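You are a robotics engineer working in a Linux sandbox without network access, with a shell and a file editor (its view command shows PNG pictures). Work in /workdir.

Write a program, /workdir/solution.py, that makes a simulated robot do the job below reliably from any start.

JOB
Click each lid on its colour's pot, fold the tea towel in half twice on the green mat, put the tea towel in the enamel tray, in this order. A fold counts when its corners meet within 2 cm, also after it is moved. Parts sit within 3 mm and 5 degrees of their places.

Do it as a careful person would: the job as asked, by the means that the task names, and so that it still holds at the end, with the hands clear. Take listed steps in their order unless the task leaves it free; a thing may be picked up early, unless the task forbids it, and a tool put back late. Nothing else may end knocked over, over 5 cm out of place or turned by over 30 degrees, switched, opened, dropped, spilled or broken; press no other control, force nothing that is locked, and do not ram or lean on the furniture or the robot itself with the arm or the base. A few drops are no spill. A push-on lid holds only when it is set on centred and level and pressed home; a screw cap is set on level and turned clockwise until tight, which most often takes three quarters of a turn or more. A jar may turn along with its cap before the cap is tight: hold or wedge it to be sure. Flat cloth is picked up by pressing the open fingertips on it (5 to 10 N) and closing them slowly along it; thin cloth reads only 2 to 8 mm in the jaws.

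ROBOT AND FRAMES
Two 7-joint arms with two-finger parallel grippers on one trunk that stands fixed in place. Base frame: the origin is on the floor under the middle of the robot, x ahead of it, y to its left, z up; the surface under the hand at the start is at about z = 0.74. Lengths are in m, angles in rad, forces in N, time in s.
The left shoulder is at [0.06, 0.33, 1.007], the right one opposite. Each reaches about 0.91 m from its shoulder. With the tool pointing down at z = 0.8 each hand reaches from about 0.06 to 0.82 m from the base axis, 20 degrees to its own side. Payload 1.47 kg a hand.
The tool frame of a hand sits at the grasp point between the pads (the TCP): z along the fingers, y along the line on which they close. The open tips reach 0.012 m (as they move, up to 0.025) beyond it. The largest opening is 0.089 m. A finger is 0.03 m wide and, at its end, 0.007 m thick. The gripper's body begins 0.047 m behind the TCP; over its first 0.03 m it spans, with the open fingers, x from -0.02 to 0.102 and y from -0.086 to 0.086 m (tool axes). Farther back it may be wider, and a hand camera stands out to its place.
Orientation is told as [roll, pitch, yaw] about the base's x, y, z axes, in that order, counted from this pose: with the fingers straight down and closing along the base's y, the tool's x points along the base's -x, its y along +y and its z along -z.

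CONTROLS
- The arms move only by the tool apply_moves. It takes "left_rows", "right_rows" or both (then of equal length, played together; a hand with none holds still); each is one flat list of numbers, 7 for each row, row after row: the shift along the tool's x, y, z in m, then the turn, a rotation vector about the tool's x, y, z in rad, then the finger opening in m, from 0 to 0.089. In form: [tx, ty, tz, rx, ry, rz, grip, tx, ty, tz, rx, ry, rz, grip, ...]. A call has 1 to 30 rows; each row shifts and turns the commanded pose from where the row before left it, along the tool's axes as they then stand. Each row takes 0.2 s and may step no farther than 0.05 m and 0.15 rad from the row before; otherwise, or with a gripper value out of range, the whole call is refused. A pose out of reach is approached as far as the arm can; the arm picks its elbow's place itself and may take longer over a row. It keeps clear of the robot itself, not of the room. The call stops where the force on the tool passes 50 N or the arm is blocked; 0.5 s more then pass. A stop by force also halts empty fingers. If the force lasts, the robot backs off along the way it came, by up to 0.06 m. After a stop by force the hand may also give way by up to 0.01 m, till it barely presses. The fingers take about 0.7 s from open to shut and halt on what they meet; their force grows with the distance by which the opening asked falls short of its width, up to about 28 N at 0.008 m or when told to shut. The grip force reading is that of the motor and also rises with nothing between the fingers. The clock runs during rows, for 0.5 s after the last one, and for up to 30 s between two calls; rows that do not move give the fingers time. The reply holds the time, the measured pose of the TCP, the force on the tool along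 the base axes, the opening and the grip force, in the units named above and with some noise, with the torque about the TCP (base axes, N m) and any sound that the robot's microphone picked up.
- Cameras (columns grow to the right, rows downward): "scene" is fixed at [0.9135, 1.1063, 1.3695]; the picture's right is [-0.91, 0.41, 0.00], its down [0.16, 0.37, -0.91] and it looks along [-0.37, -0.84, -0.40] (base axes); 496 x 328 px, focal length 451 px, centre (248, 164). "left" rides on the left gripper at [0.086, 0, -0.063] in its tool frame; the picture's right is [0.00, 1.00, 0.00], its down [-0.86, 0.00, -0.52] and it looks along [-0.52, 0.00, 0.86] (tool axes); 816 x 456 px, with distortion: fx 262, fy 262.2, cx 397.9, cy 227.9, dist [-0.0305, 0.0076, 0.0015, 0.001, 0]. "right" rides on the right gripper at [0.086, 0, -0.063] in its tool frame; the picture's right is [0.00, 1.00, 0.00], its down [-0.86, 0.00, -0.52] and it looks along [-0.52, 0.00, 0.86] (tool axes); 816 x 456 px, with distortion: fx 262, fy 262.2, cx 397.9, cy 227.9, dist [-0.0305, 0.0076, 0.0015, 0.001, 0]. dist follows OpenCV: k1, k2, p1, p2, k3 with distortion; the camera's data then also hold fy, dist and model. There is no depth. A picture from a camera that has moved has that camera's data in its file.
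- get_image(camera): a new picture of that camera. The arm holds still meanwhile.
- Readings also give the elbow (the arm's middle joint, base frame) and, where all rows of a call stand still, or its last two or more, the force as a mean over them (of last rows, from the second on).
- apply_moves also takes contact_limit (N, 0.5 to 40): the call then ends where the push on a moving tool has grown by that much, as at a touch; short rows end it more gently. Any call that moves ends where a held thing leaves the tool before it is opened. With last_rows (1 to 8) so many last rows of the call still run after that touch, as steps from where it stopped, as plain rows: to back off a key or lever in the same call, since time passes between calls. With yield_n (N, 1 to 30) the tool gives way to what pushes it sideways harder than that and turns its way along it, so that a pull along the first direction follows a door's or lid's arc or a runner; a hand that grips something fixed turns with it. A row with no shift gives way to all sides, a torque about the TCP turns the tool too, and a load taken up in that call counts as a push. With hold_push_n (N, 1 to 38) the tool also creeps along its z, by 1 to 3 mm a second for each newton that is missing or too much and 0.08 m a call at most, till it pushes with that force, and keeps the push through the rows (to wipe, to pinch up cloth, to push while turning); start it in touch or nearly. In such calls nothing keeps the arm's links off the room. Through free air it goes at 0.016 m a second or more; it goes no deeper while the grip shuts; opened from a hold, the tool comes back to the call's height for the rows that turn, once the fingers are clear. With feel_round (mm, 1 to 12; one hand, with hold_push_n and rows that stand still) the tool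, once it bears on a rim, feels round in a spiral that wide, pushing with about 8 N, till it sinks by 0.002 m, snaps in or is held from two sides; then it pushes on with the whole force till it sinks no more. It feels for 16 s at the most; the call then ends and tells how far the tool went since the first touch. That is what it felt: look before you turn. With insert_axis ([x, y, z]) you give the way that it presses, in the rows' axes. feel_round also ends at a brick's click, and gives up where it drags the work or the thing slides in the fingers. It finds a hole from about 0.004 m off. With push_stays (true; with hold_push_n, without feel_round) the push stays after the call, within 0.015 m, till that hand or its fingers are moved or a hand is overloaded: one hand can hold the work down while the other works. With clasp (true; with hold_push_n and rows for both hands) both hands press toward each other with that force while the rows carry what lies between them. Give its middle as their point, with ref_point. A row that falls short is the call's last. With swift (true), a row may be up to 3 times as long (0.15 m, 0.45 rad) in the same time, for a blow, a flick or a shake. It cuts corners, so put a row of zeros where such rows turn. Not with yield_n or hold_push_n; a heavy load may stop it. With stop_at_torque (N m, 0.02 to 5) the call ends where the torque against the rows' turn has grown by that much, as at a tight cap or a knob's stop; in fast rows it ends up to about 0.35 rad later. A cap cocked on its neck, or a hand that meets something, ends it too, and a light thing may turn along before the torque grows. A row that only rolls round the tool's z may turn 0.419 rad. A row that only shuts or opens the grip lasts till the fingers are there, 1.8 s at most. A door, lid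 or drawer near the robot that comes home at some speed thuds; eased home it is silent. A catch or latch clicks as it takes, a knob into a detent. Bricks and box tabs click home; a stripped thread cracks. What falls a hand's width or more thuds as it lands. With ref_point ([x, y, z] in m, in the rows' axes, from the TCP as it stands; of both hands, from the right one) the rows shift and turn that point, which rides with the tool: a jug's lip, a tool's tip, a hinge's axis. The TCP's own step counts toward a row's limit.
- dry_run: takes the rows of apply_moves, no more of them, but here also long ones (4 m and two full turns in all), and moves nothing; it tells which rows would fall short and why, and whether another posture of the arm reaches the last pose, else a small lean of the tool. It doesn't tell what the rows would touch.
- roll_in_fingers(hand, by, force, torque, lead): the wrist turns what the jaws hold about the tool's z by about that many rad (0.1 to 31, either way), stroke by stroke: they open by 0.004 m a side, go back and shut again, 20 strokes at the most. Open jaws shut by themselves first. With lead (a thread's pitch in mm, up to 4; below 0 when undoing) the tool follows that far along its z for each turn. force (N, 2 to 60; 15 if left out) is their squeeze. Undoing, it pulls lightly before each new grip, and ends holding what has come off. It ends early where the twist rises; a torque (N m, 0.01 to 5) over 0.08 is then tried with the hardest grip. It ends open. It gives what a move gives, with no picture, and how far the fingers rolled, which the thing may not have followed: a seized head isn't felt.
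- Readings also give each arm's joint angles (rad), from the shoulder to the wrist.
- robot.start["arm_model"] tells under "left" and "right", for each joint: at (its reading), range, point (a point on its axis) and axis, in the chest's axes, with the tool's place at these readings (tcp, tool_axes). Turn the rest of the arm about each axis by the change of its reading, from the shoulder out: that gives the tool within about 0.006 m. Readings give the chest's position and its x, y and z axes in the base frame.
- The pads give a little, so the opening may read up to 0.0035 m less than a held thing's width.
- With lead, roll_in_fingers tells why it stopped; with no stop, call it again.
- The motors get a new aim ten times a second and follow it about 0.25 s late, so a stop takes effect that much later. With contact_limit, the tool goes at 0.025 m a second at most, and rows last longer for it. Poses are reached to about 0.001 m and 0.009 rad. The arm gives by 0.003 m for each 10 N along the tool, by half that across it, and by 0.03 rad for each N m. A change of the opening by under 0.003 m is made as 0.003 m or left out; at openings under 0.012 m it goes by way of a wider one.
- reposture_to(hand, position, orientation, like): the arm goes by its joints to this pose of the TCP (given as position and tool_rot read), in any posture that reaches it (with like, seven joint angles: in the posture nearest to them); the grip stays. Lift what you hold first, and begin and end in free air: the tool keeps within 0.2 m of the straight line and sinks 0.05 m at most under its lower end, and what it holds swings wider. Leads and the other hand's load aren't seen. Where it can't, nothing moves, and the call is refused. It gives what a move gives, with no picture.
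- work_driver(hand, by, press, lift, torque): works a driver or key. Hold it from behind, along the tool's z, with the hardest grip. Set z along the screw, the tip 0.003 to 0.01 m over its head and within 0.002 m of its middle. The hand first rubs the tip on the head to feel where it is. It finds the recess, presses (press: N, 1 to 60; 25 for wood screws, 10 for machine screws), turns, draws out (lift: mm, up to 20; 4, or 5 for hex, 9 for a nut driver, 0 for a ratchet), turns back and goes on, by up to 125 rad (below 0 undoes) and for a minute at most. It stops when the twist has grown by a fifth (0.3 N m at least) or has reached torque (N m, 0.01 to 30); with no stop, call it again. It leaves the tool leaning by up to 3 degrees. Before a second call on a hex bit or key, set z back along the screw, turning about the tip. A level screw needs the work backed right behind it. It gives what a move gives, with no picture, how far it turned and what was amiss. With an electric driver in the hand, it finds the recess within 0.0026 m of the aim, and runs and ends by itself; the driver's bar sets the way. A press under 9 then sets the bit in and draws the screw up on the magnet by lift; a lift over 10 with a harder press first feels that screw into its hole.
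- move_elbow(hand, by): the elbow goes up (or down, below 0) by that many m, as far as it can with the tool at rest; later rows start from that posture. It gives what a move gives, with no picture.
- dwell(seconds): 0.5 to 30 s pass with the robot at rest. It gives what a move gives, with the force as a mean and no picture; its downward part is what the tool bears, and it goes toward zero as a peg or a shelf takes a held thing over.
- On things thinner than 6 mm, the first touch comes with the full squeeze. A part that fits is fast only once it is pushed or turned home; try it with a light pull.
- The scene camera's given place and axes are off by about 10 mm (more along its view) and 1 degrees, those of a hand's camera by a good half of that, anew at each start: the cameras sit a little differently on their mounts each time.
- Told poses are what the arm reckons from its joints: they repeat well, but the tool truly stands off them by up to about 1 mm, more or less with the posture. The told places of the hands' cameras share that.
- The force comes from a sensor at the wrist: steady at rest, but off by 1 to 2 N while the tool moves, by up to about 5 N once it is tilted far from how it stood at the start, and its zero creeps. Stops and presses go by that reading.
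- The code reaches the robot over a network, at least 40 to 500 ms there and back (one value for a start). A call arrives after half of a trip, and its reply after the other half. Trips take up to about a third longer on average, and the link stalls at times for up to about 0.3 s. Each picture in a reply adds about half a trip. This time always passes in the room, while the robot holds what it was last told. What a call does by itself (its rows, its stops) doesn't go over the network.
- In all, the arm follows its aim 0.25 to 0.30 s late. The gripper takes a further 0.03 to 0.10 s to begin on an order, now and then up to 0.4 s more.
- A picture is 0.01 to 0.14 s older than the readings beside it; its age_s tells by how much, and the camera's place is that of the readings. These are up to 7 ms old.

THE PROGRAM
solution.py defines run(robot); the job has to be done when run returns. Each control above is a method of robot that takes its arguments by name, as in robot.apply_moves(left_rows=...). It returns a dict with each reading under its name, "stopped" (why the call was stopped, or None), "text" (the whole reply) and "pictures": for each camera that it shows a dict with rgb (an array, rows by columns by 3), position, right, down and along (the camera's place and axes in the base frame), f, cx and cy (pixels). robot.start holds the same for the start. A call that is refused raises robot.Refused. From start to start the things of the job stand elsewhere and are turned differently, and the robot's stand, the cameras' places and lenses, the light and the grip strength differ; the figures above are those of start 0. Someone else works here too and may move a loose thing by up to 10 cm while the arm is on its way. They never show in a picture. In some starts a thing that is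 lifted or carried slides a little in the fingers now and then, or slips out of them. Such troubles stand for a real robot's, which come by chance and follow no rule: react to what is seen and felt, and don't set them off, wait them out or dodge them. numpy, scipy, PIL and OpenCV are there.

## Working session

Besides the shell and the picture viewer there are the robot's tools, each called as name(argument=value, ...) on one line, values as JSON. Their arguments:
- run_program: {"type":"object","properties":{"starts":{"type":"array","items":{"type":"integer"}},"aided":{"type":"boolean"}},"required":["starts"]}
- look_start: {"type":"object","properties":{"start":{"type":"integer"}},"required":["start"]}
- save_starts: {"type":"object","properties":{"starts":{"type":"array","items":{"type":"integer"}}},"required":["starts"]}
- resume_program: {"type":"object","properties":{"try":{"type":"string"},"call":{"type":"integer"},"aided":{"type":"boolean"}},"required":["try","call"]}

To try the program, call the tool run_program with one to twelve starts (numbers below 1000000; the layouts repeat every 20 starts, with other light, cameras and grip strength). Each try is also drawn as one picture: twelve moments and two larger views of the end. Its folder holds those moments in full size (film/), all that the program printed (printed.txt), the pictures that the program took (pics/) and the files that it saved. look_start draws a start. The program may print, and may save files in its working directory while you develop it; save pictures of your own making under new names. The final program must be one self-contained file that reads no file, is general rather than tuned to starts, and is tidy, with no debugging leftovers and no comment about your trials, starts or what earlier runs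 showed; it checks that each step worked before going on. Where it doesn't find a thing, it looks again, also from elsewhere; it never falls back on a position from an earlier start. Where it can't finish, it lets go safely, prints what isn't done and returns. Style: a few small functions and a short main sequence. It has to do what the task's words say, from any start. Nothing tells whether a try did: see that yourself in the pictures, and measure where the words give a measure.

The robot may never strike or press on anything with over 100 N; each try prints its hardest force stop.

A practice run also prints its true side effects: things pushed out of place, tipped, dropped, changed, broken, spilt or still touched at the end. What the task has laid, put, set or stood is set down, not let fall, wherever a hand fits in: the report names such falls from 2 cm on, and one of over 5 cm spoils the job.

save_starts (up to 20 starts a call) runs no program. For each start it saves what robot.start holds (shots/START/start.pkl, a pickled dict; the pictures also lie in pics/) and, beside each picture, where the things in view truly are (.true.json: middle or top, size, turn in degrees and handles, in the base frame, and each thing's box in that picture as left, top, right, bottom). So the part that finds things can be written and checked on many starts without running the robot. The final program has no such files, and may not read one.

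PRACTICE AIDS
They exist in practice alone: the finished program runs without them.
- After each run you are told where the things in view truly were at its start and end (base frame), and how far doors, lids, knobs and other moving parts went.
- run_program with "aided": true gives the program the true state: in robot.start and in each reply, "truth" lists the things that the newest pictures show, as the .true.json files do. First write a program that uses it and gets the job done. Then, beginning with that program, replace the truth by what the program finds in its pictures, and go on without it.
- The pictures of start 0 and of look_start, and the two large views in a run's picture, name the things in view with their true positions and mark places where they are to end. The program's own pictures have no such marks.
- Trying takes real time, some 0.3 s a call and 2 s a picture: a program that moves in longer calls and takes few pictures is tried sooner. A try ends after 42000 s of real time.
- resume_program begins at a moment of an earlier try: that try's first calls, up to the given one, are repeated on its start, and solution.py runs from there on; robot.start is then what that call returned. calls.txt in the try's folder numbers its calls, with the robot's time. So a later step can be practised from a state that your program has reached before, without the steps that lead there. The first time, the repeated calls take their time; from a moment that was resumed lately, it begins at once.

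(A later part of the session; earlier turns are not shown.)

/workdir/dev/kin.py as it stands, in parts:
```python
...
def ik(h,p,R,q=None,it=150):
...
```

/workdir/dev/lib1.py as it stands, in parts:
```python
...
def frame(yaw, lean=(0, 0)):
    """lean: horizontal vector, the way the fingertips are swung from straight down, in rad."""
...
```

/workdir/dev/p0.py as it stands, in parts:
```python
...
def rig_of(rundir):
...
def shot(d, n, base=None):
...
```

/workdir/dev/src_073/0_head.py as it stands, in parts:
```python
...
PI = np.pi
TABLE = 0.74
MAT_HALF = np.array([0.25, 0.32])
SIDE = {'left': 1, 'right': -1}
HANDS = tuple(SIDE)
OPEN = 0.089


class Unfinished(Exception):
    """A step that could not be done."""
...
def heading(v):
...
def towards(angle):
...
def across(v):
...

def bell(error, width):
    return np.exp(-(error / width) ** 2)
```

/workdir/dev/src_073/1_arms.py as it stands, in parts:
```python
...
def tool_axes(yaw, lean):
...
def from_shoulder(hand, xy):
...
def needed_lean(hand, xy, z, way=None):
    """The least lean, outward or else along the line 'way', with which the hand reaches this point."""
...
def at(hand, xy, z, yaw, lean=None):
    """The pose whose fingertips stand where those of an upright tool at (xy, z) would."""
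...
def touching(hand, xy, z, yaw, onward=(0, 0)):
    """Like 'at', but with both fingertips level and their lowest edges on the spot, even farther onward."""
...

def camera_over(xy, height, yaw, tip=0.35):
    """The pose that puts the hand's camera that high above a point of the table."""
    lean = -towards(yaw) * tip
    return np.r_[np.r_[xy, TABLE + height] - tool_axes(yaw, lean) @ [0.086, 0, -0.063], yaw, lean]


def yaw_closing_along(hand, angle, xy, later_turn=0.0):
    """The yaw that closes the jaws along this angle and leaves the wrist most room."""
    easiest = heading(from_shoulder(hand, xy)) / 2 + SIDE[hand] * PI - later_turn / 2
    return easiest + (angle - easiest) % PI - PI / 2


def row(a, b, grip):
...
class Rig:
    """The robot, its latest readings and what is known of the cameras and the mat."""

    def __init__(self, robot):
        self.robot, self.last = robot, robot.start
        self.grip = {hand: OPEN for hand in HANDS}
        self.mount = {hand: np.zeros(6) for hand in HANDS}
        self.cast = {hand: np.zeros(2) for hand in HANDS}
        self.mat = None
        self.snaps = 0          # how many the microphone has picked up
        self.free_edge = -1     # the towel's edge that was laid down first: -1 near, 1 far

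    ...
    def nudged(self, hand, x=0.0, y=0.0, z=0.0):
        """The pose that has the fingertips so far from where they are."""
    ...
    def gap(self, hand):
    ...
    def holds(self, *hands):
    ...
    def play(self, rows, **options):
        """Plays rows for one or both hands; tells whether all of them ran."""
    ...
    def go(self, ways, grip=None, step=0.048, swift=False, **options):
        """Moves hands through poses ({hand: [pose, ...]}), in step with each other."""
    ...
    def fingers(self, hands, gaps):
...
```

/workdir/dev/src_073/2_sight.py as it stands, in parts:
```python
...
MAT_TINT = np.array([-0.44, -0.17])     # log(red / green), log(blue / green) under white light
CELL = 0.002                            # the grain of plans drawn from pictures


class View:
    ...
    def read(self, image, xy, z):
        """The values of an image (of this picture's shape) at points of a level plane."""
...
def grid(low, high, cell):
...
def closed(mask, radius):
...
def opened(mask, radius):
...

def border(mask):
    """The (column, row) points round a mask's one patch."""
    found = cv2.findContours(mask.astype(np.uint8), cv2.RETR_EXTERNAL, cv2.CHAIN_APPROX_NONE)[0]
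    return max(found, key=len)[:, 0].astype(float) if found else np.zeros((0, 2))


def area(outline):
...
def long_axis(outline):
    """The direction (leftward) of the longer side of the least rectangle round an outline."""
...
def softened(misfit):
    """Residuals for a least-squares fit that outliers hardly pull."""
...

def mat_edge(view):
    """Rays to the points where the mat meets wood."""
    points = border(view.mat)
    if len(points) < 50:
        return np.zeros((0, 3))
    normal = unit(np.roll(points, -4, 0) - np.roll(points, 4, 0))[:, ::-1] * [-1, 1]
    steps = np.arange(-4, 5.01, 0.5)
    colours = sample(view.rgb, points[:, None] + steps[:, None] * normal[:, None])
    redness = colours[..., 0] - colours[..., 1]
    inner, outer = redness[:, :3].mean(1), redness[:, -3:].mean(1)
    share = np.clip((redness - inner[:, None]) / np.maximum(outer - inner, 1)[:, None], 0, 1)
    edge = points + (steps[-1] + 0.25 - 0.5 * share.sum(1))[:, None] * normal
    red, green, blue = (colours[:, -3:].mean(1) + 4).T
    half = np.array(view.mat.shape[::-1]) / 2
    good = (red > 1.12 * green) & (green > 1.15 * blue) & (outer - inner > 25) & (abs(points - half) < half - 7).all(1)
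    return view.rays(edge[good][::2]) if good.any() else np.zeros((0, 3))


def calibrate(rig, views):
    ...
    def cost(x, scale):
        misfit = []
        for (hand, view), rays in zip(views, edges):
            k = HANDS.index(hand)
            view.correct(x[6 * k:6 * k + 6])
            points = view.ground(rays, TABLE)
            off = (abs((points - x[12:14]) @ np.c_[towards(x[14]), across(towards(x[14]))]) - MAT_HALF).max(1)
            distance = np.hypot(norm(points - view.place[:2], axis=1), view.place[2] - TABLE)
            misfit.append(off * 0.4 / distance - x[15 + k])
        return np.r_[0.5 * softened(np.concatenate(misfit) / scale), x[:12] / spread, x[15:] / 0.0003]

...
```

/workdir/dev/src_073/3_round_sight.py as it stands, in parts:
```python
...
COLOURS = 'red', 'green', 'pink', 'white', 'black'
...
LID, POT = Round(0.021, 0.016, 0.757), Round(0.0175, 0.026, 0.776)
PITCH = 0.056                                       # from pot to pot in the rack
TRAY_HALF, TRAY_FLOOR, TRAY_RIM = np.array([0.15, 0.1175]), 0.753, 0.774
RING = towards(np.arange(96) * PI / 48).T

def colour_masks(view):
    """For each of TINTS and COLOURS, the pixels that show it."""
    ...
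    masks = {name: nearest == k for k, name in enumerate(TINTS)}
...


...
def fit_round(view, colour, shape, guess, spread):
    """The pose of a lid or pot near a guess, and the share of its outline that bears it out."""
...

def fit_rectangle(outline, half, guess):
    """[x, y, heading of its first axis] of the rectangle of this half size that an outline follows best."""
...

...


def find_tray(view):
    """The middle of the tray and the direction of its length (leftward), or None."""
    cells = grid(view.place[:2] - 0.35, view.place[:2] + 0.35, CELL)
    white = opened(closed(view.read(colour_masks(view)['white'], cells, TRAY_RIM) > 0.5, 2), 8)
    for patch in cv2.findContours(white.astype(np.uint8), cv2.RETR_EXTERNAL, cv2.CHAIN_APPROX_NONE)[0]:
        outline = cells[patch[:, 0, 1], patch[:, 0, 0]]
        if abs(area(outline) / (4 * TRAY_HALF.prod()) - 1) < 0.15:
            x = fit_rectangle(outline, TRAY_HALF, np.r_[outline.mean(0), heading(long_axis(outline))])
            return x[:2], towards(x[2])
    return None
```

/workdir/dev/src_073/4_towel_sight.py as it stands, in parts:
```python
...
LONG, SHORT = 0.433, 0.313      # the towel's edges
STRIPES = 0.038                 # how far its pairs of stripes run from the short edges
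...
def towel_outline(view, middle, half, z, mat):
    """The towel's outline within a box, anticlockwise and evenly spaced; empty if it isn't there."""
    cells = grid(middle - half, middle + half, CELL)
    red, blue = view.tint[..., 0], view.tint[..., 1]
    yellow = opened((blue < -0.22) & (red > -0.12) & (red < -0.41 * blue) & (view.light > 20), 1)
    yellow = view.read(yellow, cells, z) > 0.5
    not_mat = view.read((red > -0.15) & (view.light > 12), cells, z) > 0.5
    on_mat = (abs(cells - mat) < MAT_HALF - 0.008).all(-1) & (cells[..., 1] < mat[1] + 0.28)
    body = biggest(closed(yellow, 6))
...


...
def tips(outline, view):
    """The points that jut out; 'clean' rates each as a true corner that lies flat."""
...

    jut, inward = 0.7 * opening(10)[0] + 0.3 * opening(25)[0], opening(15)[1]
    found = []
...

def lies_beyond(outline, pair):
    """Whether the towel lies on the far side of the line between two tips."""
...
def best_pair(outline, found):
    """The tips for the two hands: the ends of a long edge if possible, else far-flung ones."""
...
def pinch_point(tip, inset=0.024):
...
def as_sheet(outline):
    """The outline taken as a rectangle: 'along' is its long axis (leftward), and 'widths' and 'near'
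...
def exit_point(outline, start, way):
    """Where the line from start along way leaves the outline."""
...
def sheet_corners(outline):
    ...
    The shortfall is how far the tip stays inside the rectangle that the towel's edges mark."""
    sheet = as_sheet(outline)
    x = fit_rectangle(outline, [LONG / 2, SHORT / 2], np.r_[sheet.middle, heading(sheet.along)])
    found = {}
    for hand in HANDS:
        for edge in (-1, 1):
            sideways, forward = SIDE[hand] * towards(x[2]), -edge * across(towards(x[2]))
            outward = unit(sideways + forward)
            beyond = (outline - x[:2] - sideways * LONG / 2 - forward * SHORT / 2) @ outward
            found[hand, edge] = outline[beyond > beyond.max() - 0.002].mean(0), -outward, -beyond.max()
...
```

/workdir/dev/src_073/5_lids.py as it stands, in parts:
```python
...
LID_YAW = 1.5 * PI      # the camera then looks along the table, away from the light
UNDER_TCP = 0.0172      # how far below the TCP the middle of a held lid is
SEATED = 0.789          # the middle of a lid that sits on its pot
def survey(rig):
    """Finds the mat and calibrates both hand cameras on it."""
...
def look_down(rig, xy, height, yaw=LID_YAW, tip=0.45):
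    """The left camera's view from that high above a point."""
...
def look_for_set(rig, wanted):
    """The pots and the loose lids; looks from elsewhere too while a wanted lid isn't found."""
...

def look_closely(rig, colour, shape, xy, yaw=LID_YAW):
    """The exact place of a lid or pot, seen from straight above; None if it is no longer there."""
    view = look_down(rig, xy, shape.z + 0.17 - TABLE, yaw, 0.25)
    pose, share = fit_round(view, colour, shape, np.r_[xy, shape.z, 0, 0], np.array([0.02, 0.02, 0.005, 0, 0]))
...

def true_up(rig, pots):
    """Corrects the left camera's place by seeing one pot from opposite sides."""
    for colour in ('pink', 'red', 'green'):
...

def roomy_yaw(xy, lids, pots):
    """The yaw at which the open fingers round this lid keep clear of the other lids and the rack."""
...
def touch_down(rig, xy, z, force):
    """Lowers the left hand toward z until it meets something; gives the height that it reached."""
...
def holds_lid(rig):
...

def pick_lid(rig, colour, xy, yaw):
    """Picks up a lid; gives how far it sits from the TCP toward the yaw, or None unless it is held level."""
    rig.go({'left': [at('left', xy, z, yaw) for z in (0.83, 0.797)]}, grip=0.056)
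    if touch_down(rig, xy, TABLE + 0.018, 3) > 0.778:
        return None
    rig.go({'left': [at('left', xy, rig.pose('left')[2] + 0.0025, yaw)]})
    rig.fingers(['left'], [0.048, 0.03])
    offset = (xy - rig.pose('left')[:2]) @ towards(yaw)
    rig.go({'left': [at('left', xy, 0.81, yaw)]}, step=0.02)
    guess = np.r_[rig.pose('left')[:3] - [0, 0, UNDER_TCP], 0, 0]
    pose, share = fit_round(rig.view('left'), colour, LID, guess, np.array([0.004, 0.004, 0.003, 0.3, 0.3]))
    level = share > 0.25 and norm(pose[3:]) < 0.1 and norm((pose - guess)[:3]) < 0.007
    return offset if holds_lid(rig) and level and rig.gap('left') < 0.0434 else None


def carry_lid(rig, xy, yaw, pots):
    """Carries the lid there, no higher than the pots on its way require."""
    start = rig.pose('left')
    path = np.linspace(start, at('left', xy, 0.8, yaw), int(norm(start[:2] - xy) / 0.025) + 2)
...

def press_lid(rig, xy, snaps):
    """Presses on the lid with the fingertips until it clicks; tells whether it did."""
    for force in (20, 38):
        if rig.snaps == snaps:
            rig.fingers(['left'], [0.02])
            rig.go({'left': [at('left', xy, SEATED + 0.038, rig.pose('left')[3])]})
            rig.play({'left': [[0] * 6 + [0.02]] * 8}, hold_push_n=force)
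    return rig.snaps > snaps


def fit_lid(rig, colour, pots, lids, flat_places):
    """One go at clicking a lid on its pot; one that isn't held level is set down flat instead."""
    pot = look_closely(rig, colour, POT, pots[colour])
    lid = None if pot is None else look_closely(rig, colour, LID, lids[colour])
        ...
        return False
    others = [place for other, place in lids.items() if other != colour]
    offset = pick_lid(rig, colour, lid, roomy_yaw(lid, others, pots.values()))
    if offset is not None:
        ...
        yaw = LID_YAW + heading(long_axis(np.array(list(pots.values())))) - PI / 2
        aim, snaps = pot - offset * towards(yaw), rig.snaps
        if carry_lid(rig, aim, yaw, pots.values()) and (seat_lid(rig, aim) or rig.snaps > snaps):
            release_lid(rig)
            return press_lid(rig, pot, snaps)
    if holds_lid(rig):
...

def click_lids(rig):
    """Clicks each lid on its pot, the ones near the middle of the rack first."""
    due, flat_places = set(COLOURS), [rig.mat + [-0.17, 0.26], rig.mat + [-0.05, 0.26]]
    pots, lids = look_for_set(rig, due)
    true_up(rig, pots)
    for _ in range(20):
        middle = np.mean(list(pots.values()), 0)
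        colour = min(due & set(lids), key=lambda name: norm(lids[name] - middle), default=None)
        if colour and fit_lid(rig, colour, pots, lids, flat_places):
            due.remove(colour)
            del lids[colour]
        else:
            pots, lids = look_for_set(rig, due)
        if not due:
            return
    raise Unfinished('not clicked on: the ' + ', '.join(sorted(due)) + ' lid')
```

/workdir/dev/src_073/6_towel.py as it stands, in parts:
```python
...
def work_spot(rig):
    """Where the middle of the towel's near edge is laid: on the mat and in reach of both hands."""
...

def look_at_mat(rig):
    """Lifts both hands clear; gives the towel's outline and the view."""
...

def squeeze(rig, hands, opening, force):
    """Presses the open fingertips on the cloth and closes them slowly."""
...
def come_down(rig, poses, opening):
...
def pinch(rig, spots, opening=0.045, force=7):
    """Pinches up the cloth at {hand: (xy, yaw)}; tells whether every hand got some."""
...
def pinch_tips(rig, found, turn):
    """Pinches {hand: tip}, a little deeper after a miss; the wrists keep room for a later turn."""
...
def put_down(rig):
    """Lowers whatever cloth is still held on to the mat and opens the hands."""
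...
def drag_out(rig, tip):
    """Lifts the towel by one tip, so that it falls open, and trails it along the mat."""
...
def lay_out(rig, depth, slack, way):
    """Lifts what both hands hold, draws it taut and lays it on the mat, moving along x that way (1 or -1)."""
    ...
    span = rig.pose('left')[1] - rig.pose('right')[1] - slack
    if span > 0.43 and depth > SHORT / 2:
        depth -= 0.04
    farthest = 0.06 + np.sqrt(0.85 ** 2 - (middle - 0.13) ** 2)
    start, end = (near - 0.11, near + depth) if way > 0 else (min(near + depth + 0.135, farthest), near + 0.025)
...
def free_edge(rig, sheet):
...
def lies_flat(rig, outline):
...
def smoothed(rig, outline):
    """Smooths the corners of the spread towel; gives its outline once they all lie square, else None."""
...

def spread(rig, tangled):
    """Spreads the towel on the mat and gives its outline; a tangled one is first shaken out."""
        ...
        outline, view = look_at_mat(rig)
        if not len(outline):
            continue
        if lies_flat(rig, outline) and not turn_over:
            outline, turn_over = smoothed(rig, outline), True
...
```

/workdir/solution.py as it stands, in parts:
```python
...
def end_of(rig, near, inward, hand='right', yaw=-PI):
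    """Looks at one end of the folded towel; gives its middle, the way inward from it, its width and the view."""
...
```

View /workdir/dev/v.png

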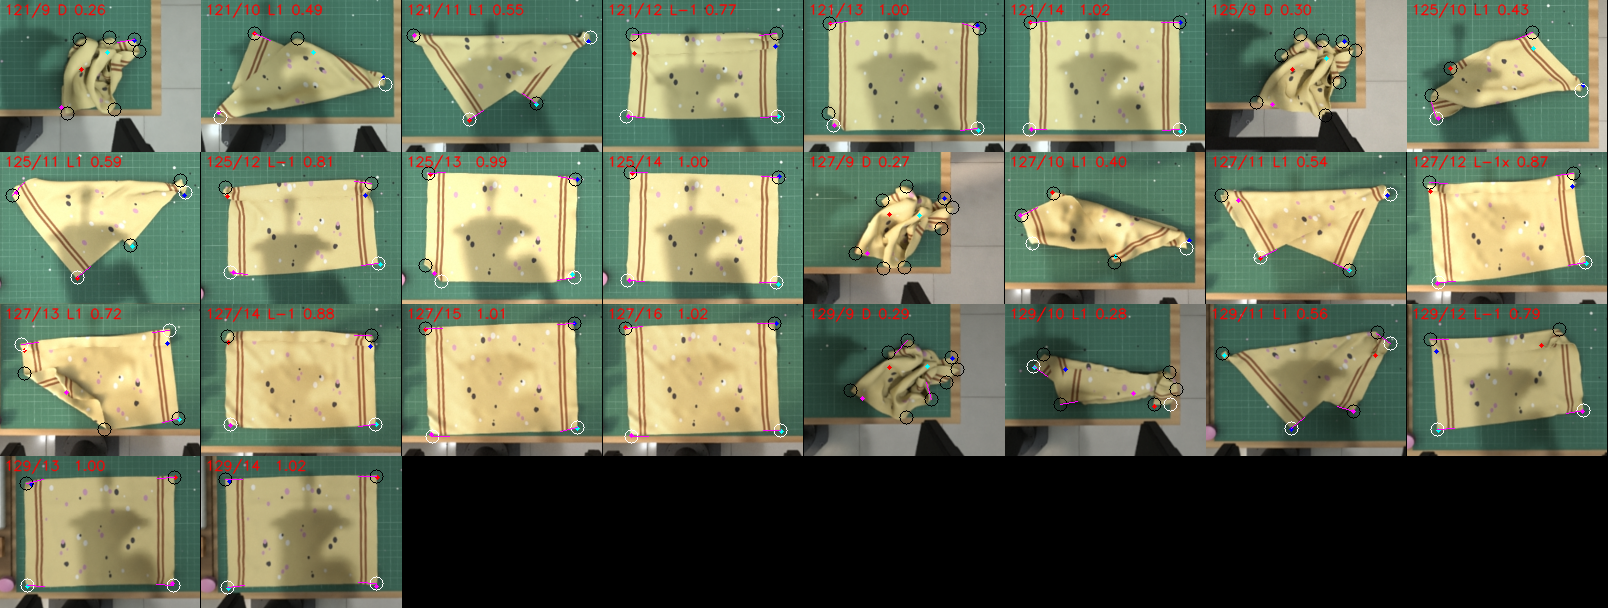

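```bash
cd /workdir; cp -r src dev/src_074pre; python3 - <<'EOF'
import re
def sub(path, old, new):
    s = open(path).read(); assert s.count(old) == 1, (path, old, s.count(old)); open(path, 'w').write(s.replace(old, new))
def cut(path, start, end=None, new=''):
    s = open(path).read(); i = s.index(start); j = s.index(end, i) if end else len(s); open(path, 'w').write(s[:i] + new + s[j:])

sub('src/0_head.py', "OPEN = 0.089\n", "OPEN = 0.089\nLEFTWARD = np.array([0.0, 1.0])\n")
sub('src/0_head.py', "def bell(", "def frame(along):\n    return np.c_[along, across(along)]\n\n\ndef bell(")

# arms
sub('src/1_arms.py', "def camera_over(", '''def fingertips(point, yaw, lean, gap=0.005):
    """The pose that has the middle between the fingertips at this point."""
    return np.r_[point - (0.024 - 0.0115 * (gap / 0.085) ** 3) * tool_axes(yaw, lean)[:, 2], yaw, lean]


def camera_over(''')
sub('src/1_arms.py', "        self.mat = None\n", "        self.mat = None         # its middle\n        self.edge = None        # the y of the table's right edge\n")
sub('src/1_arms.py', "what is known of the cameras and the mat", "what is known of the cameras and the table")

# sight
sub('src/2_sight.py', "CELL = 0.002                            # the grain of plans drawn from pictures\n",
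    "CELL = 0.002                            # the grain of plans drawn from pictures\nBox = namedtuple('Box', 'middle along length width')\n")
sub('src/2_sight.py', "def mat_edge(view):", '''def fit_box(outline, size=None):
    """The rectangle, of this size or of any, that an outline follows best; 'along' is its long axis, leftward."""
    def misfit(x):
        local = (outline - x[:2]) @ frame(towards(x[2]))
        return softened((abs(local) - np.divide(size or x[3:], 2)).max(1) / 0.002)

    middle, sides, _ = cv2.minAreaRect(outline.astype(np.float32))
    x = least_squares(misfit, np.r_[middle, heading(long_axis(outline)), max(sides), min(sides)], x_scale=0.003).x
    return Box(x[:2], towards(x[2]), *(size or x[3:]))


def mat_edge(view):''')
sub('src/2_sight.py', "@ np.c_[towards(x[14]), across(towards(x[14]))])", "@ frame(towards(x[14])))")
sub('src/2_sight.py', "def border(mask):", '''def filled(mask):
    patches = cv2.findContours(mask.astype(np.uint8), cv2.RETR_EXTERNAL, cv2.CHAIN_APPROX_NONE)[0]
    return cv2.drawContours(mask.astype(np.uint8), patches, -1, 1, cv2.FILLED) > 0


def border(mask):''')

sub('src/3_round_sight.py', "TRAY_HALF, TRAY_FLOOR, TRAY_RIM = np.array([0.15, 0.1175]), 0.753, 0.774", "TRAY_SIZE, TRAY_FLOOR, TRAY_RIM = (0.3, 0.235), 0.753, 0.774")
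sub('src/3_round_sight.py', "def colour_masks(view):", '''def yellow_mask(view):
    red, blue = np.moveaxis(view.tint, -1, 0)
    return opened((blue < -0.22) & (red > -0.12) & (red < -0.41 * blue) & (view.light > 20), 1)


def colour_masks(view):''')
cut('src/3_round_sight.py', "def fit_rectangle(", None, '''def find_tray(view):
    """The box of the tray's rim, or None; the towel may lie in it or hang before it."""
    cells = grid(view.place[:2] - 0.35, view.place[:2] + 0.35, CELL)
    bright = view.read(colour_masks(view)['white'] | yellow_mask(view), cells, TRAY_RIM) > 0.5
    solid = opened(filled(closed(bright, 2)), 10)
    for patch in cv2.findContours(solid.astype(np.uint8), cv2.RETR_EXTERNAL, cv2.CHAIN_APPROX_NONE)[0]:
        outline = cells[patch[:, 0, 1], patch[:, 0, 0]]
        if abs(area(outline) / np.prod(TRAY_SIZE) - 1) < 0.2:
            tray = fit_box(outline)
            if norm(np.subtract(tray[2:], TRAY_SIZE)) < 0.02:
                return tray
    return None


def find_edge(view, mat):
    """The y at which the table's top ends on the right of the mat, or None."""
    cells = grid((view.place[0] - 0.04, mat[1] - MAT_HALF[1] - 0.1), (view.place[0] + 0.12, mat[1] - MAT_HALF[1] - 0.008), 0.0005)
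    wooden = view.read(colour_masks(view)['wood'], cells, TABLE).mean(0)[::-1] > 0.5
    return cells[0, -1 - wooden.argmin(), 1] if wooden[0] and not wooden.all() else None


''')

sub('src/4_towel_sight.py', '''    red, blue = view.tint[..., 0], view.tint[..., 1]
    yellow = opened((blue < -0.22) & (red > -0.12) & (red < -0.41 * blue) & (view.light > 20), 1)
    yellow = view.read(yellow, cells, z) > 0.5
    not_mat = view.read((red > -0.15) & (view.light > 12), cells, z) > 0.5
''', '''    yellow = view.read(yellow_mask(view), cells, z) > 0.5
    not_mat = view.read((view.tint[..., 0] > -0.15) & (view.light > 12), cells, z) > 0.5
''')
sub('src/4_towel_sight.py', '''    sheet = as_sheet(outline)
    x = fit_rectangle(outline, [LONG / 2, SHORT / 2], np.r_[sheet.middle, heading(sheet.along)])
    found = {}
''', '''    box, found = fit_box(outline, (LONG, SHORT)), {}
''')
sub('src/4_towel_sight.py', "SIDE[hand] * towards(x[2]), -edge * across(towards(x[2]))", "SIDE[hand] * box.along, -edge * across(box.along)")
sub('src/4_towel_sight.py', "(outline - x[:2] - sideways", "(outline - box.middle - sideways")
open('src/4_towel_sight.py', 'a').write('''def end_of(box):
    return box.middle + box.along * box.length / 2


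def top_layer_end(view, box, z):
    """Where a folded towel's top layer ends, toward its box's 'along', as told by the stripes."""
    spots = end_of(box) + grid((0, -0.065), (0.1, 0.065), 0.001) @ frame(-box.along).T
    redness = np.median(view.read(view.tint[..., 0], spots, z), 1)
    stripes = 0.009 + 0.001 * np.convolve(redness, np.ones(19), 'valid').argmax()
    return end_of(box) + (STRIPES - stripes) * box.along


def folded(outline, length, give):
    """The box of a towel that is folded to half its width and to this length, within so much; else None."""
    if not len(outline):
        return None
    box = fit_box(outline)
    if abs(box.length - length) > 0.018 or abs(box.width - SHORT / 2) > 0.02:
        return None
    return box if abs(as_sheet(outline).widths - SHORT / 2).max() < give else None


''')

# lids
cut('src/5_lids.py', "def true_up(", "def roomy_yaw(")
sub('src/5_lids.py', "    true_up(rig, pots)\n", "")
sub('src/5_lids.py', "def look_closely(rig, colour, shape, xy, yaw=LID_YAW):", "def look_closely(rig, colour, shape, xy):")
sub('src/5_lids.py', "shape.z + 0.17 - TABLE, yaw, 0.25)", "shape.z + 0.17 - TABLE, tip=0.25)")
cut('src/5_lids.py', "def pick_lid(", "def carry_lid(", '''def pick_lid(rig, colour, xy, yaw):
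    """Picks up a lid; gives how far from the TCP the camera has it (toward the yaw, across), or None unless it is held level."""
    rig.go({'left': [at('left', xy, z, yaw) for z in (0.83, 0.797)]}, grip=0.056)
    if touch_down(rig, xy, TABLE + 0.018, 3) > 0.778:
        return None
    rig.go({'left': [at('left', xy, rig.pose('left')[2] + 0.0025, yaw)]})
    rig.fingers(['left'], [0.048, 0.03])
    ahead = (xy - rig.pose('left')[:2]) @ towards(yaw)
    rig.go({'left': [at('left', xy, 0.81, turn) for turn in (yaw, LID_YAW)]}, step=0.02)
    guess = np.r_[rig.pose('left')[:3] - [0, 0, UNDER_TCP], 0, 0]
    pose, share = fit_round(rig.view('left'), colour, LID, guess, np.array([0.004, 0.004, 0.003, 0.3, 0.3]))
    level = share > 0.25 and norm(pose[3:]) < 0.1 and norm((pose - guess)[:3]) < 0.007
    if holds_lid(rig) and level and rig.gap('left') < 0.0434:
        return np.array([ahead, (pose - guess)[:2] @ across(towards(LID_YAW))])
    return None


''')
cut('src/5_lids.py', "def press_lid(", "def fit_lid(", '''def press_lid(rig, xy, snaps):
    """Presses on the lid with the fingertips until it clicks; tells whether it did."""
    above = {'left': [at('left', xy, SEATED + 0.038, rig.pose('left')[3])]}
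    rig.fingers(['left'], [0.02])
    rig.go(above)
    for force in (22, 38, 38):
        if rig.snaps == snaps:
            rig.play({'left': [[0] * 6 + [0.02]] * 8}, hold_push_n=force)
            rig.go(above)
    return rig.snaps > snaps


''')
sub('src/5_lids.py', '''    others = [place for other, place in lids.items() if other != colour]
''', '''    pots.update({other: place + pot - pots[colour] for other, place in pots.items()})
    others = [place for other, place in lids.items() if other != colour]
''')
sub('src/5_lids.py', "aim, snaps = pot - offset * towards(yaw), rig.snaps", "aim, snaps = pot - frame(towards(yaw)) @ offset, rig.snaps")
sub('src/5_lids.py', "return press_lid(rig, pot, snaps)", "return press_lid(rig, aim, snaps)")
cut('src/5_lids.py', "def click_lids(", None, '''def click_lids(rig):
    """Clicks each lid on its pot, the ones near the middle of the rack first."""
    due, flat_places = set(COLOURS), [rig.mat + [-0.17, 0.26], rig.mat + [-0.05, 0.26]]
    pots, lids = look_for_set(rig, due)
    for _ in range(25):
        middle = np.mean(list(pots.values()), 0)
        colour = min(due & set(lids), key=lambda name: norm(lids[name] - middle), default=None)
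        if colour and fit_lid(rig, colour, pots, lids, flat_places):
            due.remove(colour)
            del lids[colour]
        else:
            pots, lids = look_for_set(rig, due)
        if not due & set(lids):
            break
    if due:
        raise Unfinished('no click from these lids: ' + ', '.join(sorted(due)))


''')

# towel
cut('src/6_towel.py', "def look_at_mat(", "def squeeze(", '''def look_at_mat(rig, spot=None):
    """Lifts both hands clear and looks at the whole mat, or closely at a spot; gives the towel's outline and the view."""
    xy, height = ([max(rig.mat[0] - 0.05, 0.46), rig.mat[1]], 0.5) if spot is None else (spot - [0.03, 0], 0.28)
    aims = {'left': at('left', rig.mat + [-0.1, 0.5], 1.02, PI), 'right': camera_over(xy, height, -PI)}
    rig.go({hand: [rig.nudged(hand, z=max(0, 0.9 - rig.pose(hand)[2])), aims[hand]] for hand in HANDS},
           grip=OPEN, swift=True)
    view = rig.view('right')
    return towel_outline(view, rig.mat, MAT_HALF + 0.1, TABLE + 0.003, rig.mat), view


''')
sub('src/6_towel.py', '''    if span > 0.43 and depth > SHORT / 2:
        depth -= 0.04
''', '''    if depth > SHORT / 2:     # held by a diagonal, the towel hangs less deep
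        depth -= np.interp(span, (0.425, 0.465), (0, 0.08))
''')
cut('src/6_towel.py', "def spread(rig, tangled):", None, '''def fetch(rig):
    """Brings a towel that lies in or beside the tray back to the mat."""
    view = look_down(rig, rig.mat + [0, 0.45], 0.36, PI)
    outline = towel_outline(view, view.place[:2], np.array([0.3, 0.3]), TRAY_FLOOR, rig.mat)
    if not len(outline):
        raise Unfinished('the towel is not in sight')
    xy = outline.mean(0)
    rig.go({'left': [at('left', xy, 0.85, PI)]}, grip=0.06)
    touch_down(rig, xy, TABLE + 0.015, 3)
    squeeze(rig, ['left'], 0.06, 7)
    rig.go({'left': [at('left', xy, 1.1, PI)], 'right': [parked('right')]})
    put_down(rig)


def spread(rig, tangled):
    """Spreads the towel on the mat and gives its outline; a tangled one is first shaken out."""
    pair, turn_over, in_vain = None, False, 3 * tangled
    for _ in range(30):
        outline, view = look_at_mat(rig)
        found = [tip for tip in tips(outline, view) if (abs(pinch_point(tip) - rig.mat) < MAT_HALF + [0.01, -0.005]).all()]
        if not found:
            fetch(rig)
            continue
        if lies_flat(rig, outline) and not turn_over:
            outline, turn_over = smoothed(rig, outline), True
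            if outline is not None:
                return outline
            continue
        in_vain = 0 if area(outline) > 0.095 else in_vain + 1
        pair = None if in_vain > 3 or pair and area(outline) < 0.05 else best_pair(outline, found)
        if pair:
            neat = not in_vain and lies_beyond(outline, pair) and not turn_over
            if pinch_tips(rig, pair, PI / 2 - heading(pair['left'].place - pair['right'].place)):
                lay_out(rig, SHORT - 0.03, 0.01, -1 if neat else 1)
            put_down(rig)
        else:
            drag_out(rig, max(found, key=lambda tip: tip.clean + 2 * norm(tip.place - outline.mean(0))
                              - 20 * max(norm(from_shoulder('right', pinch_point(tip))) - 0.71, 0)))
            in_vain = 0
        turn_over = False
    raise Unfinished('the towel could not be spread out')


''')
sub('src/1_arms.py', "def yaw_closing_along(", '''def parked(hand):
    return at(hand, (0.35, 0.47 * SIDE[hand]), 1.05, SIDE[hand] * PI)


def yaw_closing_along(''')
sub('src/4_towel_sight.py', "    jut, inward = 0.7", "    if not len(outline):\n        return []\n    jut, inward = 0.7")
EOF
cat > src/7_folding.py <<'EOF'
# ---------------------------------------------------------------- folding the towel and laying it in the tray

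OVERHANG = 0.027    # how far the towel is slid over the table's edge, to be taken by its faces
SLANT = 0.75        # the lean with which one finger gets under it there
HOLD = 0.058        # how far from the corners the left hand holds the ends of the folded towel


def look_for_edge(rig):
    for x in (-0.12, 0):
        rig.go({'right': [camera_over(rig.mat + [x, -MAT_HALF[1] - 0.03], 0.25, -PI)]}, swift=True)
        rig.edge = find_edge(rig.view('right'), rig.mat)
        if rig.edge is not None:
            return
    raise Unfinished("the table's edge is not in sight")


def look_for_tray(rig):
    """The tray, and the view that shows it."""
    for shift in ((0, 0.49), (0.06, 0.56), (-0.05, 0.42)):
        view = look_down(rig, rig.mat + shift, 0.34, PI)
        tray = find_tray(view)
        if tray:
            return tray, view
    raise Unfinished('the tray is not in sight')


def fold_first(rig, outline):
    """Lifts the spread towel by the ends of its long middle line and lays it down doubled; gives its box."""
    sheet = as_sheet(outline)
    middle = free_edge(rig, sheet) + rig.free_edge * across(sheet.along) * SHORT / 2
    turn = PI / 2 - heading(sheet.along)
    spots = {}
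    for hand, end in zip(HANDS, (middle[-3:], middle[:3])):
        outward = SIDE[hand] * sheet.along
        xy = exit_point(outline, end.mean(0), outward) - 0.022 * outward
        spots[hand] = xy, yaw_closing_along(hand, heading(across(outward)), xy, turn)
    if not pinch(rig, spots) or not lay_out(rig, SHORT / 2 - 0.01, 0.005, 1):
        raise Unfinished('the towel left the fingers in the first fold')
    strip = folded(look_at_mat(rig, np.add(work_spot(rig), [SHORT / 4, 0]))[0], LONG, 0.012)
    if not strip:
        raise Unfinished('the edges of the first fold do not meet')
    return strip


def slide(rig, start, end, turn):
    """Presses the right fingertips on the cloth, and moves and turns it with them."""
    first, last = touching('right', start, TABLE + 0.022, -PI / 2 - turn), touching('right', end, TABLE + 0.022, -PI / 2)
    come_down(rig, {'right': first}, 0.085)
    path = np.linspace(first, last, int(max(norm(end - start) / 0.012, abs(turn) / 0.1, 3)) + 2)
    rig.play({'right': [[0.0002 * (-1) ** k, 0, 0, 0, 0, 0, 0.085] for k in range(6)]}, hold_push_n=5)
    rig.play({'right': [row(a, b, 0.085) for a, b in zip(path, path[1:])]}, hold_push_n=5)


def slide_to_edge(rig, box, x, along, lever):
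    """Slides the folded towel, pressing it that far along from its middle, until it overhangs the
    table's edge at x, turned this way; gives its box there."""
    def depth(of):
        return abs(along @ LEFTWARD) * of.length + abs(across(along) @ LEFTWARD) * of.width

    aim = np.array([x, rig.edge - OVERHANG + depth(box) / 2])
    for _ in range(4):
        turn = heading(along @ frame(box.along))
        if abs(box.middle[1] - aim[1]) < 0.005 and abs(turn) < 0.045:
            return box
        slide(rig, box.middle + lever * box.along, aim + lever * along, turn)
        outline, _ = look_at_mat(rig, aim)
        seen = fit_box(outline) if len(outline) else None
        if not seen or abs(seen.length - box.length) + abs(seen.width - box.width) > 0.035:
            break
        drooping = depth(box) - depth(seen)
        box = box._replace(middle=seen.middle - drooping / 2 * LEFTWARD, along=seen.along * np.sign(seen.along @ along))
    raise Unfinished("the towel could not be slid to the table's edge")


def shut_along(rig, hand, pose_for, opening):
    """Shuts the jaws slowly while the hand follows pose_for(gap); tells whether they got the cloth."""
    gaps = [*np.linspace(opening, 0.013, 8)[1:], 0, 0]
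    poses = [rig.pose(hand), *(pose_for(max(gap, 0.005)) for gap in gaps)]
    rig.grip[hand] = 0
    rig.play({hand: [row(a, b, gap) for a, b, gap in zip(poses, poses[1:], gaps)]})
    return rig.holds(hand)


def take_overhang(rig, x):
    """Brings one finger up under the cloth that overhangs the table's edge and shuts the jaws on it."""
    def lower_tip(y, z, gap=0.075):
        point = np.array([x, rig.edge + y, TABLE + z]) + gap / 2 * np.array([0, np.cos(SLANT), np.sin(SLANT)])
        return fingertips(point, -PI, SLANT * LEFTWARD, gap)

    for low in (-0.028, -0.036):
        rig.go({'right': [lower_tip(-0.05, 0.07)]}, grip=0.075, swift=True)
        rig.go({'right': [lower_tip(-0.04, low), lower_tip(-0.006, low)]}, step=0.03)
        rig.go({'right': [lower_tip(-0.005, 0.003)]}, step=0.012)
        if shut_along(rig, 'right', lambda gap: lower_tip(-0.004, 0.005, gap), 0.075):
            return
        rig.go({'right': [lower_tip(-0.05, 0.04, 0.015)]}, grip=0.015)
    raise Unfinished("the towel could not be taken at the table's edge")


def turn_over_end(rig, strip, start):
    """Carries the end that is held at this point over like a page, and lays it on the other end."""
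    travel = strip.along * (2 * (strip.middle - start) @ strip.along - 0.01)
    twist = 2 * heading(strip.along) - PI

    def pose(share, height, lean):
        turn = twist * min(share, 1)
        return fingertips(np.r_[start + share * travel, TABLE + height], turn - PI, lean * towards(PI / 2 + turn))

    arc = (0.04, 0.051, 0.7), (0.25, 0.13, 0.3), (0.5, 0.15, -0.1), (0.75, 0.11, -0.5), (0.93, 0.06, -0.7)
    if not (rig.go({'right': [pose(*stop) for stop in arc]}, step=0.028)
            and rig.go({'right': [pose(1, 0.015, -0.7)]}, step=0.015) and rig.holds('right')):
        raise Unfinished('the towel left the fingers in the second fold')
    rig.fingers(['right'], [0.014])
    rig.go({'right': [pose(1.08, 0.02, -0.7), pose(1.15, 0.06, -0.7)]}, step=0.012)


def fold_second(rig, strip):
    """Folds the doubled towel end on end; gives its box, with 'along' toward the ends."""
    strip = slide_to_edge(rig, strip, max(rig.mat[0] - 0.14, 0.42), LEFTWARD, -0.13)
    start = np.array([strip.middle[0] - strip.along[0] * strip.length / 2 - 0.015, rig.edge - 0.004])
    take_overhang(rig, start[0])
    turn_over_end(rig, strip, start)
    outline, view = look_at_mat(rig, end_of(strip) - LONG / 4 * strip.along)
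    packet = folded(outline, LONG / 2, 0.018)
    if not packet or abs((top_layer_end(view, packet, TABLE + 0.01) - end_of(strip)) @ strip.along) > 0.015:
        raise Unfinished('the ends of the second fold do not meet')
    return packet


def hand_over(rig, x):
    """Lifts the folded towel by the corners held at the table's edge, and passes it to the left hand."""
    corners = np.array([max(0.45, rig.mat[0] - 0.15), min(-0.02, rig.mat[1] + 0.2), TABLE + 0.31])
    tilt = 0.85
    ends, side = np.array([0, np.sin(tilt), -np.cos(tilt)]), np.array([0, -np.cos(tilt), -np.sin(tilt)])

    def right(depth):
        return fingertips(corners + 0.025 * side + depth * ends, -1.5 * PI, tilt * LEFTWARD)

    def left(depth, gap=0.06):
        return fingertips(corners + HOLD * ends + depth * side, 1.5 * PI, (tilt - PI / 2) * LEFTWARD, gap)

    lift = [fingertips(np.array([x + dx, rig.edge + y, TABLE + z]), -turn * PI, SLANT * LEFTWARD)
            for dx, y, z, turn in ((0, 0.01, 0.05, 1), (0.04, 0.07, 0.2, 1.2), (0.06, 0.14, 0.28, 1.5))]
    if rig.go({'right': [*lift, right(0.024)]}, step=0.042) and rig.holds('right'):
        rig.go({'left': [left(-0.1)]}, grip=0.06, swift=True)
        for depth in (0.024, 0.04):
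            rig.go({'left': [left(-0.025), left(depth)]}, grip=0.06, step=0.025)
            if shut_along(rig, 'left', lambda gap: left(depth, gap), 0.06):
                rig.fingers(['right'], [0.02])
                rig.go({'right': [right(-0.036)]}, step=0.02)
                rig.go({'right': [parked('right')]}, swift=True)
                return
    raise Unfinished('the towel could not be passed to the left hand')


def lower_into(rig, tray):
    """Lets the towel that hangs in the left hand touch the tray's floor, and lays it down from there."""
    outward = needed_lean('left', tray.middle + 0.11 * tray.along, TRAY_FLOOR + 0.28)

    def pose(along, height, lean):
        xy = tray.middle + frame(tray.along) @ [along, SHORT / 4 - HOLD] - 0.06 * outward
        return fingertips(np.r_[xy, TRAY_FLOOR + height], heading(tray.along) + PI / 2, lean * tray.along + outward)

    rig.go({'left': [pose(0.11, 0.26, 0)]})
    tray = find_tray(rig.view('left')) or tray
    down = (0.11, 0.26, 0), (0.11, 0.205, 0.1), (0.06, 0.155, 0.3), (-0.055, 0.05, 0.6)
    if not (rig.holds('left') and rig.go({'left': [pose(*stop) for stop in down]}, step=0.028)):
        raise Unfinished('the towel left the fingers on its way to the tray')
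    rig.go({'left': [pose(-0.08, 0.017, 0.6)]}, step=0.005, contact_limit=6)
    rig.fingers(['left'], [0.016])
    rig.go({'left': [pose(-0.105, 0.025, 0.6), pose(-0.125, 0.06, 0.6)]}, step=0.012)


def lay_in_tray(rig, packet):
    """Takes the folded towel by its corners, lays it in the tray and makes sure that it lies there folded."""
    packet = slide_to_edge(rig, packet, max(rig.mat[0] - 0.09, 0.47), np.array([-1.0, 0]), 0)
    tray, _ = look_for_tray(rig)
    x = (end_of(packet) + across(packet.along) * packet.width / 2)[0] + 0.025
    take_overhang(rig, x)
    hand_over(rig, x)
    lower_into(rig, tray)
    tray, view = look_for_tray(rig)
    outline = towel_outline(view, tray.middle, np.array([0.2, 0.24]), TRAY_FLOOR + 0.006, rig.mat)
    packet = folded(outline, LONG / 2, 0.025)
    if not packet or (abs((outline - tray.middle) @ frame(tray.along)) > np.divide(TRAY_SIZE, 2)).any():
        raise Unfinished('the towel does not lie folded within the tray')


def fold_and_stow(rig):
    """Folds the towel twice and lays it in the tray; after a mishap it starts again from spreading it."""
    look_for_edge(rig)
    for attempt in range(5):
        outline = spread(rig, tangled=attempt > 0)
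        try:
            lay_in_tray(rig, fold_second(rig, fold_first(rig, outline)))
            return
        except Unfinished as mishap:
            last_mishap = mishap
        put_down(rig)
    raise last_mishap


EOF
cat > src/8_main.py <<'EOF'
# ---------------------------------------------------------------- the job

def run(robot):
    rig = Rig(robot)
    to_do = ['click the lids on their pots', 'fold the tea towel twice and put it in the tray']
    try:
        survey(rig)
        for step in (click_lids, fold_and_stow):
            step(rig)
            del to_do[0]
    except (Unfinished, robot.Refused) as trouble:
        put_down(rig)
        rig.go({hand: [rig.nudged(hand, z=max(0, 0.9 - rig.pose(hand)[2]))] for hand in HANDS})
        print(f'Not done: {"; ".join(to_do)} ({trouble}).')
EOF
cat > dev/mk.sh <<'EOF'
#!/bin/bash
# usage: mk.sh main.py "traced names"
cd /workdir; { cat src/[0-7]_*.py; cat $1; echo "TRACE = '$2'.split()"; cat dev/wrap.py; } > solution.py; python3 -m pyflakes solution.py 2>/dev/null; python3 -c "import ast;ast.parse(open('/workdir/solution.py').read())"
EOF
sed -i 's/\[0-6\]_/[0-7]_/' dev/l0.py; tail -c 200 src/5_lids.py | cat -A | tail -4; cat > /tmp/t1.py <<'EOF'
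exec(open('/workdir/dev/p0.py').read())
np.set_printoptions(precision=4)
B='017_start17'; mat=rig_of(B)[2]
for d,n in (('073_start17',12),('073_start17',17),('073_start17',13)):
    v,C=shot(d,n,B); print(d,n,find_tray(v))
for d in sorted(glob.glob('/workdir/runs/059_*')):
    d=d.split('/')[-1]; n=len(glob.glob('/workdir/runs/%s/shot*'%d)); v,_=shot(d,n); t=find_tray(v); print(d,t and (t.middle-rig_of(d)[2],t[1:]))
for d,n,L in (('073_start17',1,LONG/2),('071_start17',12,LONG/2),('073_start17',2,LONG/2),('071_start17',2,LONG),('071_start17',1,LONG)):
    v,C=shot(d,n,B); o=towel_outline(v,mat,MAT_HALF+0.1,TABLE+0.003,mat); b=fit_box(o)
    print(d,n,b,end_of(b),top_layer_end(v,b,TABLE+0.01),C.tolist(),as_sheet(o).widths.round(3), folded(o,L,0.018) is not None, find_edge(v,mat))
v,C=shot('073_start17',17,B); t=find_tray(v); o=towel_outline(v,t.middle,np.array([0.2,0.24]),TRAY_FLOOR+0.006,mat); b=fit_box(o); print(b,end_of(b),top_layer_end(v,b,TRAY_FLOOR+0.01),C,as_sheet(o).widths)
EOF
python3 /tmp/t1.py
```

```text
    if due:$
        raise Unfinished('no click from these lids: ' + ', '.join(sorted(due)))$
$
$
073_start17 12 Box(middle=array([ 0.4966,  0.2715]), along=array([ 0.0012,  1.    ]), length=np.float64(0.2978796112510551), width=np.float64(0.2338425911390405))
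073_start17 17 Box(middle=array([ 0.4975,  0.2717]), along=array([-0.0009,  1.    ]), length=np.float64(0.295324360838677), width=np.float64(0.2312284582599536))
073_start17 13 None
059_start104 (array([ 0.0525,  0.49  ]), (array([ 0.0046,  1.    ]), np.float64(0.2983233206260417), np.float64(0.23445917978913436)))
059_start109 (array([ 0.0507,  0.4905]), (array([ 0.0004,  1.    ]), np.float64(0.2962379704866954), np.float64(0.2335260656541131)))
059_start111 (array([ 0.0489,  0.492 ]), (array([-0.0036,  1.    ]), np.float64(0.2984008173588354), np.float64(0.2353099070309505)))
059_start112 (array([ 0.0512,  0.4908]), (array([ 0.0045,  1.    ]), np.float64(0.2965476698926377), np.float64(0.2340459427757973)))
059_start114 None
059_start117 (array([ 0.0517,  0.4913]), (array([ 0.0022,  1.    ]), np.float64(0.29670725571931894), np.float64(0.2336136571082722)))
073_start17 1 Box(middle=array([ 0.4233, -0.2594]), along=array([ 0.0221,  0.9998]), length=np.float64(0.22491295619055546), width=np.float64(0.1613655816528256)) [ 0.4258 -0.147 ] [ 0.4258 -0.148 ] [[0.347, -0.152, 0.743], [0.355, -0.147, 0.753], [0.361, -0.145, 0.757], [0.35, -0.156, 0.741]] [ 0.163  0.161  0.16   0.16   0.16   0.16   0.16   0.162  0.162  0.162  0.162  0.162  0.162  0.162  0.162  0.16   0.16   0.163  0.161  0.162  0.162] True -0.5627000000000081
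071_start17 12 Box(middle=array([ 0.4235, -0.2575]), along=array([ 0.0217,  0.9998]), length=np.float64(0.2235401692985231), width=np.float64(0.1614099241994891)) [ 0.4259 -0.1458] [ 0.4259 -0.1498] [[0.347, -0.152, 0.743], [0.355, -0.147, 0.753], [0.361, -0.145, 0.757], [0.35, -0.156, 0.741]] [ 0.163  0.162  0.16   0.16   0.16   0.16   0.161  0.162  0.162  0.162  0.162  0.162  0.162  0.16   0.16   0.16   0.162  0.162  0.162  0.162  0.162] True -0.5642000000000079
073_start17 2 Box(middle=array([ 0.4461, -0.513 ]), along=array([ 1.    , -0.0045]), length=np.float64(0.16821100890676105), width=np.float64(0.15695547967248563)) [ 0.5302 -0.5134] [ 0.4782 -0.5131] [[0.369, -0.596, 0.735], [0.364, -0.59, 0.751], [0.363, -0.584, 0.756], [0.373, -0.592, 0.735]] [ 0.156  0.156  0.158  0.157  0.156  0.156  0.156  0.156  0.156  0.157  0.156  0.158  0.158  0.158  0.157  0.158  0.159  0.159  0.159  0.158  0.158] False -0.5937000000000047
071_start17 2 Box(middle=array([ 0.4221, -0.3636]), along=array([ 0.0009,  1.    ]), length=np.float64(0.421143539927746), width=np.float64(0.15624054767449155)) [ 0.4223 -0.1531] [ 0.4223 -0.1551] [[0.346, -0.153, 0.743], [0.347, -0.588, 0.739], [0.352, -0.59, 0.73], [0.35, -0.156, 0.741]] [ 0.152  0.156  0.154  0.156  0.156  0.156  0.156  0.156  0.156  0.156  0.156  0.157  0.158  0.158  0.158  0.158  0.158  0.156  0.158  0.159  0.158] True -0.5692000000000074
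071_start17 1 Box(middle=array([ 0.4509, -0.1966]), along=array([-0.0026,  1.    ]), length=np.float64(0.43654389388420006), width=np.float64(0.15760448503522506)) [ 0.4503  0.0217] [ 0.4503  0.0157] [[0.374, 0.021, 0.743], [0.376, -0.415, 0.741], [0.382, -0.421, 0.741], [0.379, 0.017, 0.741]] [ 0.158  0.16   0.156  0.158  0.158  0.156  0.156  0.156  0.157  0.156  0.158  0.16   0.16   0.16   0.16   0.158  0.156  0.157  0.158  0.158  0.158] True -0.5642000000000079
Box(middle=array([ 0.4965,  0.2721]), along=array([-0.0539,  0.9985]), length=np.float64(0.21324344578053023), width=np.float64(0.15221813090874126)) [ 0.4908  0.3786] [ 0.4909  0.3756] [[ 0.414  0.375  0.757]
 [ 0.416  0.374  0.764]
 [ 0.419  0.372  0.769]
 [ 0.421  0.375  0.755]] [ 0.1567  0.1558  0.1525  0.1525  0.1512  0.1528  0.1528  0.1534  0.1544  0.1577  0.1546  0.1481  0.1514  0.1524  0.152   0.1519  0.1524  0.145   0.1449  0.1478  0.1537]
```

```bash
cd /workdir; sed -i 's/(spot - \[0.03, 0\], 0.28)/(spot - [0.02, 0], 0.3)/' src/6_towel.py; cat > dev/reach.py <<'EOF'
exec(open('/workdir/dev/p0.py').read())
import kin, inspect
class FR(Rig):
    def __init__(s, mat):
        s.mat = np.array(mat); s.edge = mat[1] - 0.35; s.grip = dict(left=OPEN, right=OPEN); s.P = {h: parked(h) for h in HANDS}; s.q = dict(left=None, right=None); s.rep = {}; s.last = {'stopped': None}
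    def pose(s, h): return s.P[h].copy()
    def holds(s, *h): return True
    def view(s, h): return None
    def play(s, rows, **kw): return True
    def go(s, ways, grip=None, **kw):
        who = inspect.stack()[1].function
        for h, poses in ways.items():
            for k, p in enumerate(poses):
                s.P[h] = np.array(p); R = tool_axes(p[3], p[4:]); axis = R[:, 2]
                w = np.r_[from_shoulder(h, p), p[2] - 1.007] - 0.247 * axis
                r = np.hypot(norm(np.cross(w, axis)) - 0.076, w @ axis)
                q, e = kin.ik(h, p[:3], R, s.q[h], it=40)
                if e > 0.002: q, e = kin.ik(h, p[:3], R, None, it=120)
                s.q[h] = q
                q7 = SIDE[h] * (p[3] - heading(w[:2])) - PI
                if e > 0.002 or r > 0.625 or abs(q7) > 2.7: print('   ', who, h, k, p.round(2), 'r %.3f e %.3f q7 %.2f' % (r, e, q7), q.round(1))
        return True
find_tray = lambda v: None
for mat in ((0.5,-0.22),(0.6,-0.22),(0.5,-0.27),(0.55,-0.17),(0.5,-0.12),(0.65,-0.17),(0.6,-0.32),(0.55,-0.12),(0.75,-0.17),(0.45,-0.22)):
    print(mat); rig = FR(mat)
    rig.go({'right': [camera_over(rig.mat + [-0.12, -0.35], 0.25, -PI), camera_over(np.add(work_spot(rig), [SHORT / 4 - 0.02, 0]), 0.3, -PI)]})
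    x = max(rig.mat[0] - 0.14, 0.42); strip = Box(np.array([x, rig.edge - OVERHANG + LONG / 2]), LEFTWARD, LONG, SHORT / 2)
    slide(rig, np.add(work_spot(rig), [SHORT / 4, -0.13]), strip.middle - [0, 0.13], 0)
    rig.go({'right': [touching('right', strip.middle - [0, 0.13], TABLE + 0.022, -PI / 2), camera_over(strip.middle - [0.02, 0], 0.3, -PI)]})
    take_overhang(rig, x - 0.015); turn_over_end(rig, strip, np.array([x - 0.015, rig.edge - 0.004]))
    px = max(rig.mat[0] - 0.09, 0.47); aim = np.array([px, rig.edge - OVERHANG + 0.08])
    slide(rig, strip.middle + [0, 0.108], aim, PI / 2)
    rig.go({'right': [touching('right', aim, TABLE + 0.022, -PI / 2), camera_over(aim - [0.02, 0], 0.3, -PI)]})
    rig.go({'left': [camera_over(rig.mat + s, 0.34, PI, 0.45) for s in ((0, 0.49), (0.06, 0.56))]})
    take_overhang(rig, px - 0.085); hand_over(rig, px - 0.085)
    lower_into(rig, Box(rig.mat + [0.05, 0.49], LEFTWARD, 0.3, 0.235))
EOF
time python3 dev/reach.py
```

```text
(0.5, -0.22)
(0.6, -0.22)
(0.5, -0.27)
(0.55, -0.17)
(0.5, -0.12)
(0.65, -0.17)
(0.6, -0.32)
    lower_into left 0 [ 0.63  0.05  0.8   3.14  0.    0.6 ] r 0.635 e 0.000 q7 0.63 [ 0.6  1.1 -0.   0.8 -0.5  1.6  0.7]
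    lower_into left 1 [ 0.63  0.03  0.83  3.14  0.    0.6 ] r 0.650 e 0.001 q7 0.66 [ 0.7  1.3 -0.1  0.4 -0.4  1.8  0.6]
(0.55, -0.12)
(0.75, -0.17)
(0.45, -0.22)
real	0m5.712s
user	0m5.837s
sys	0m0.043s
```

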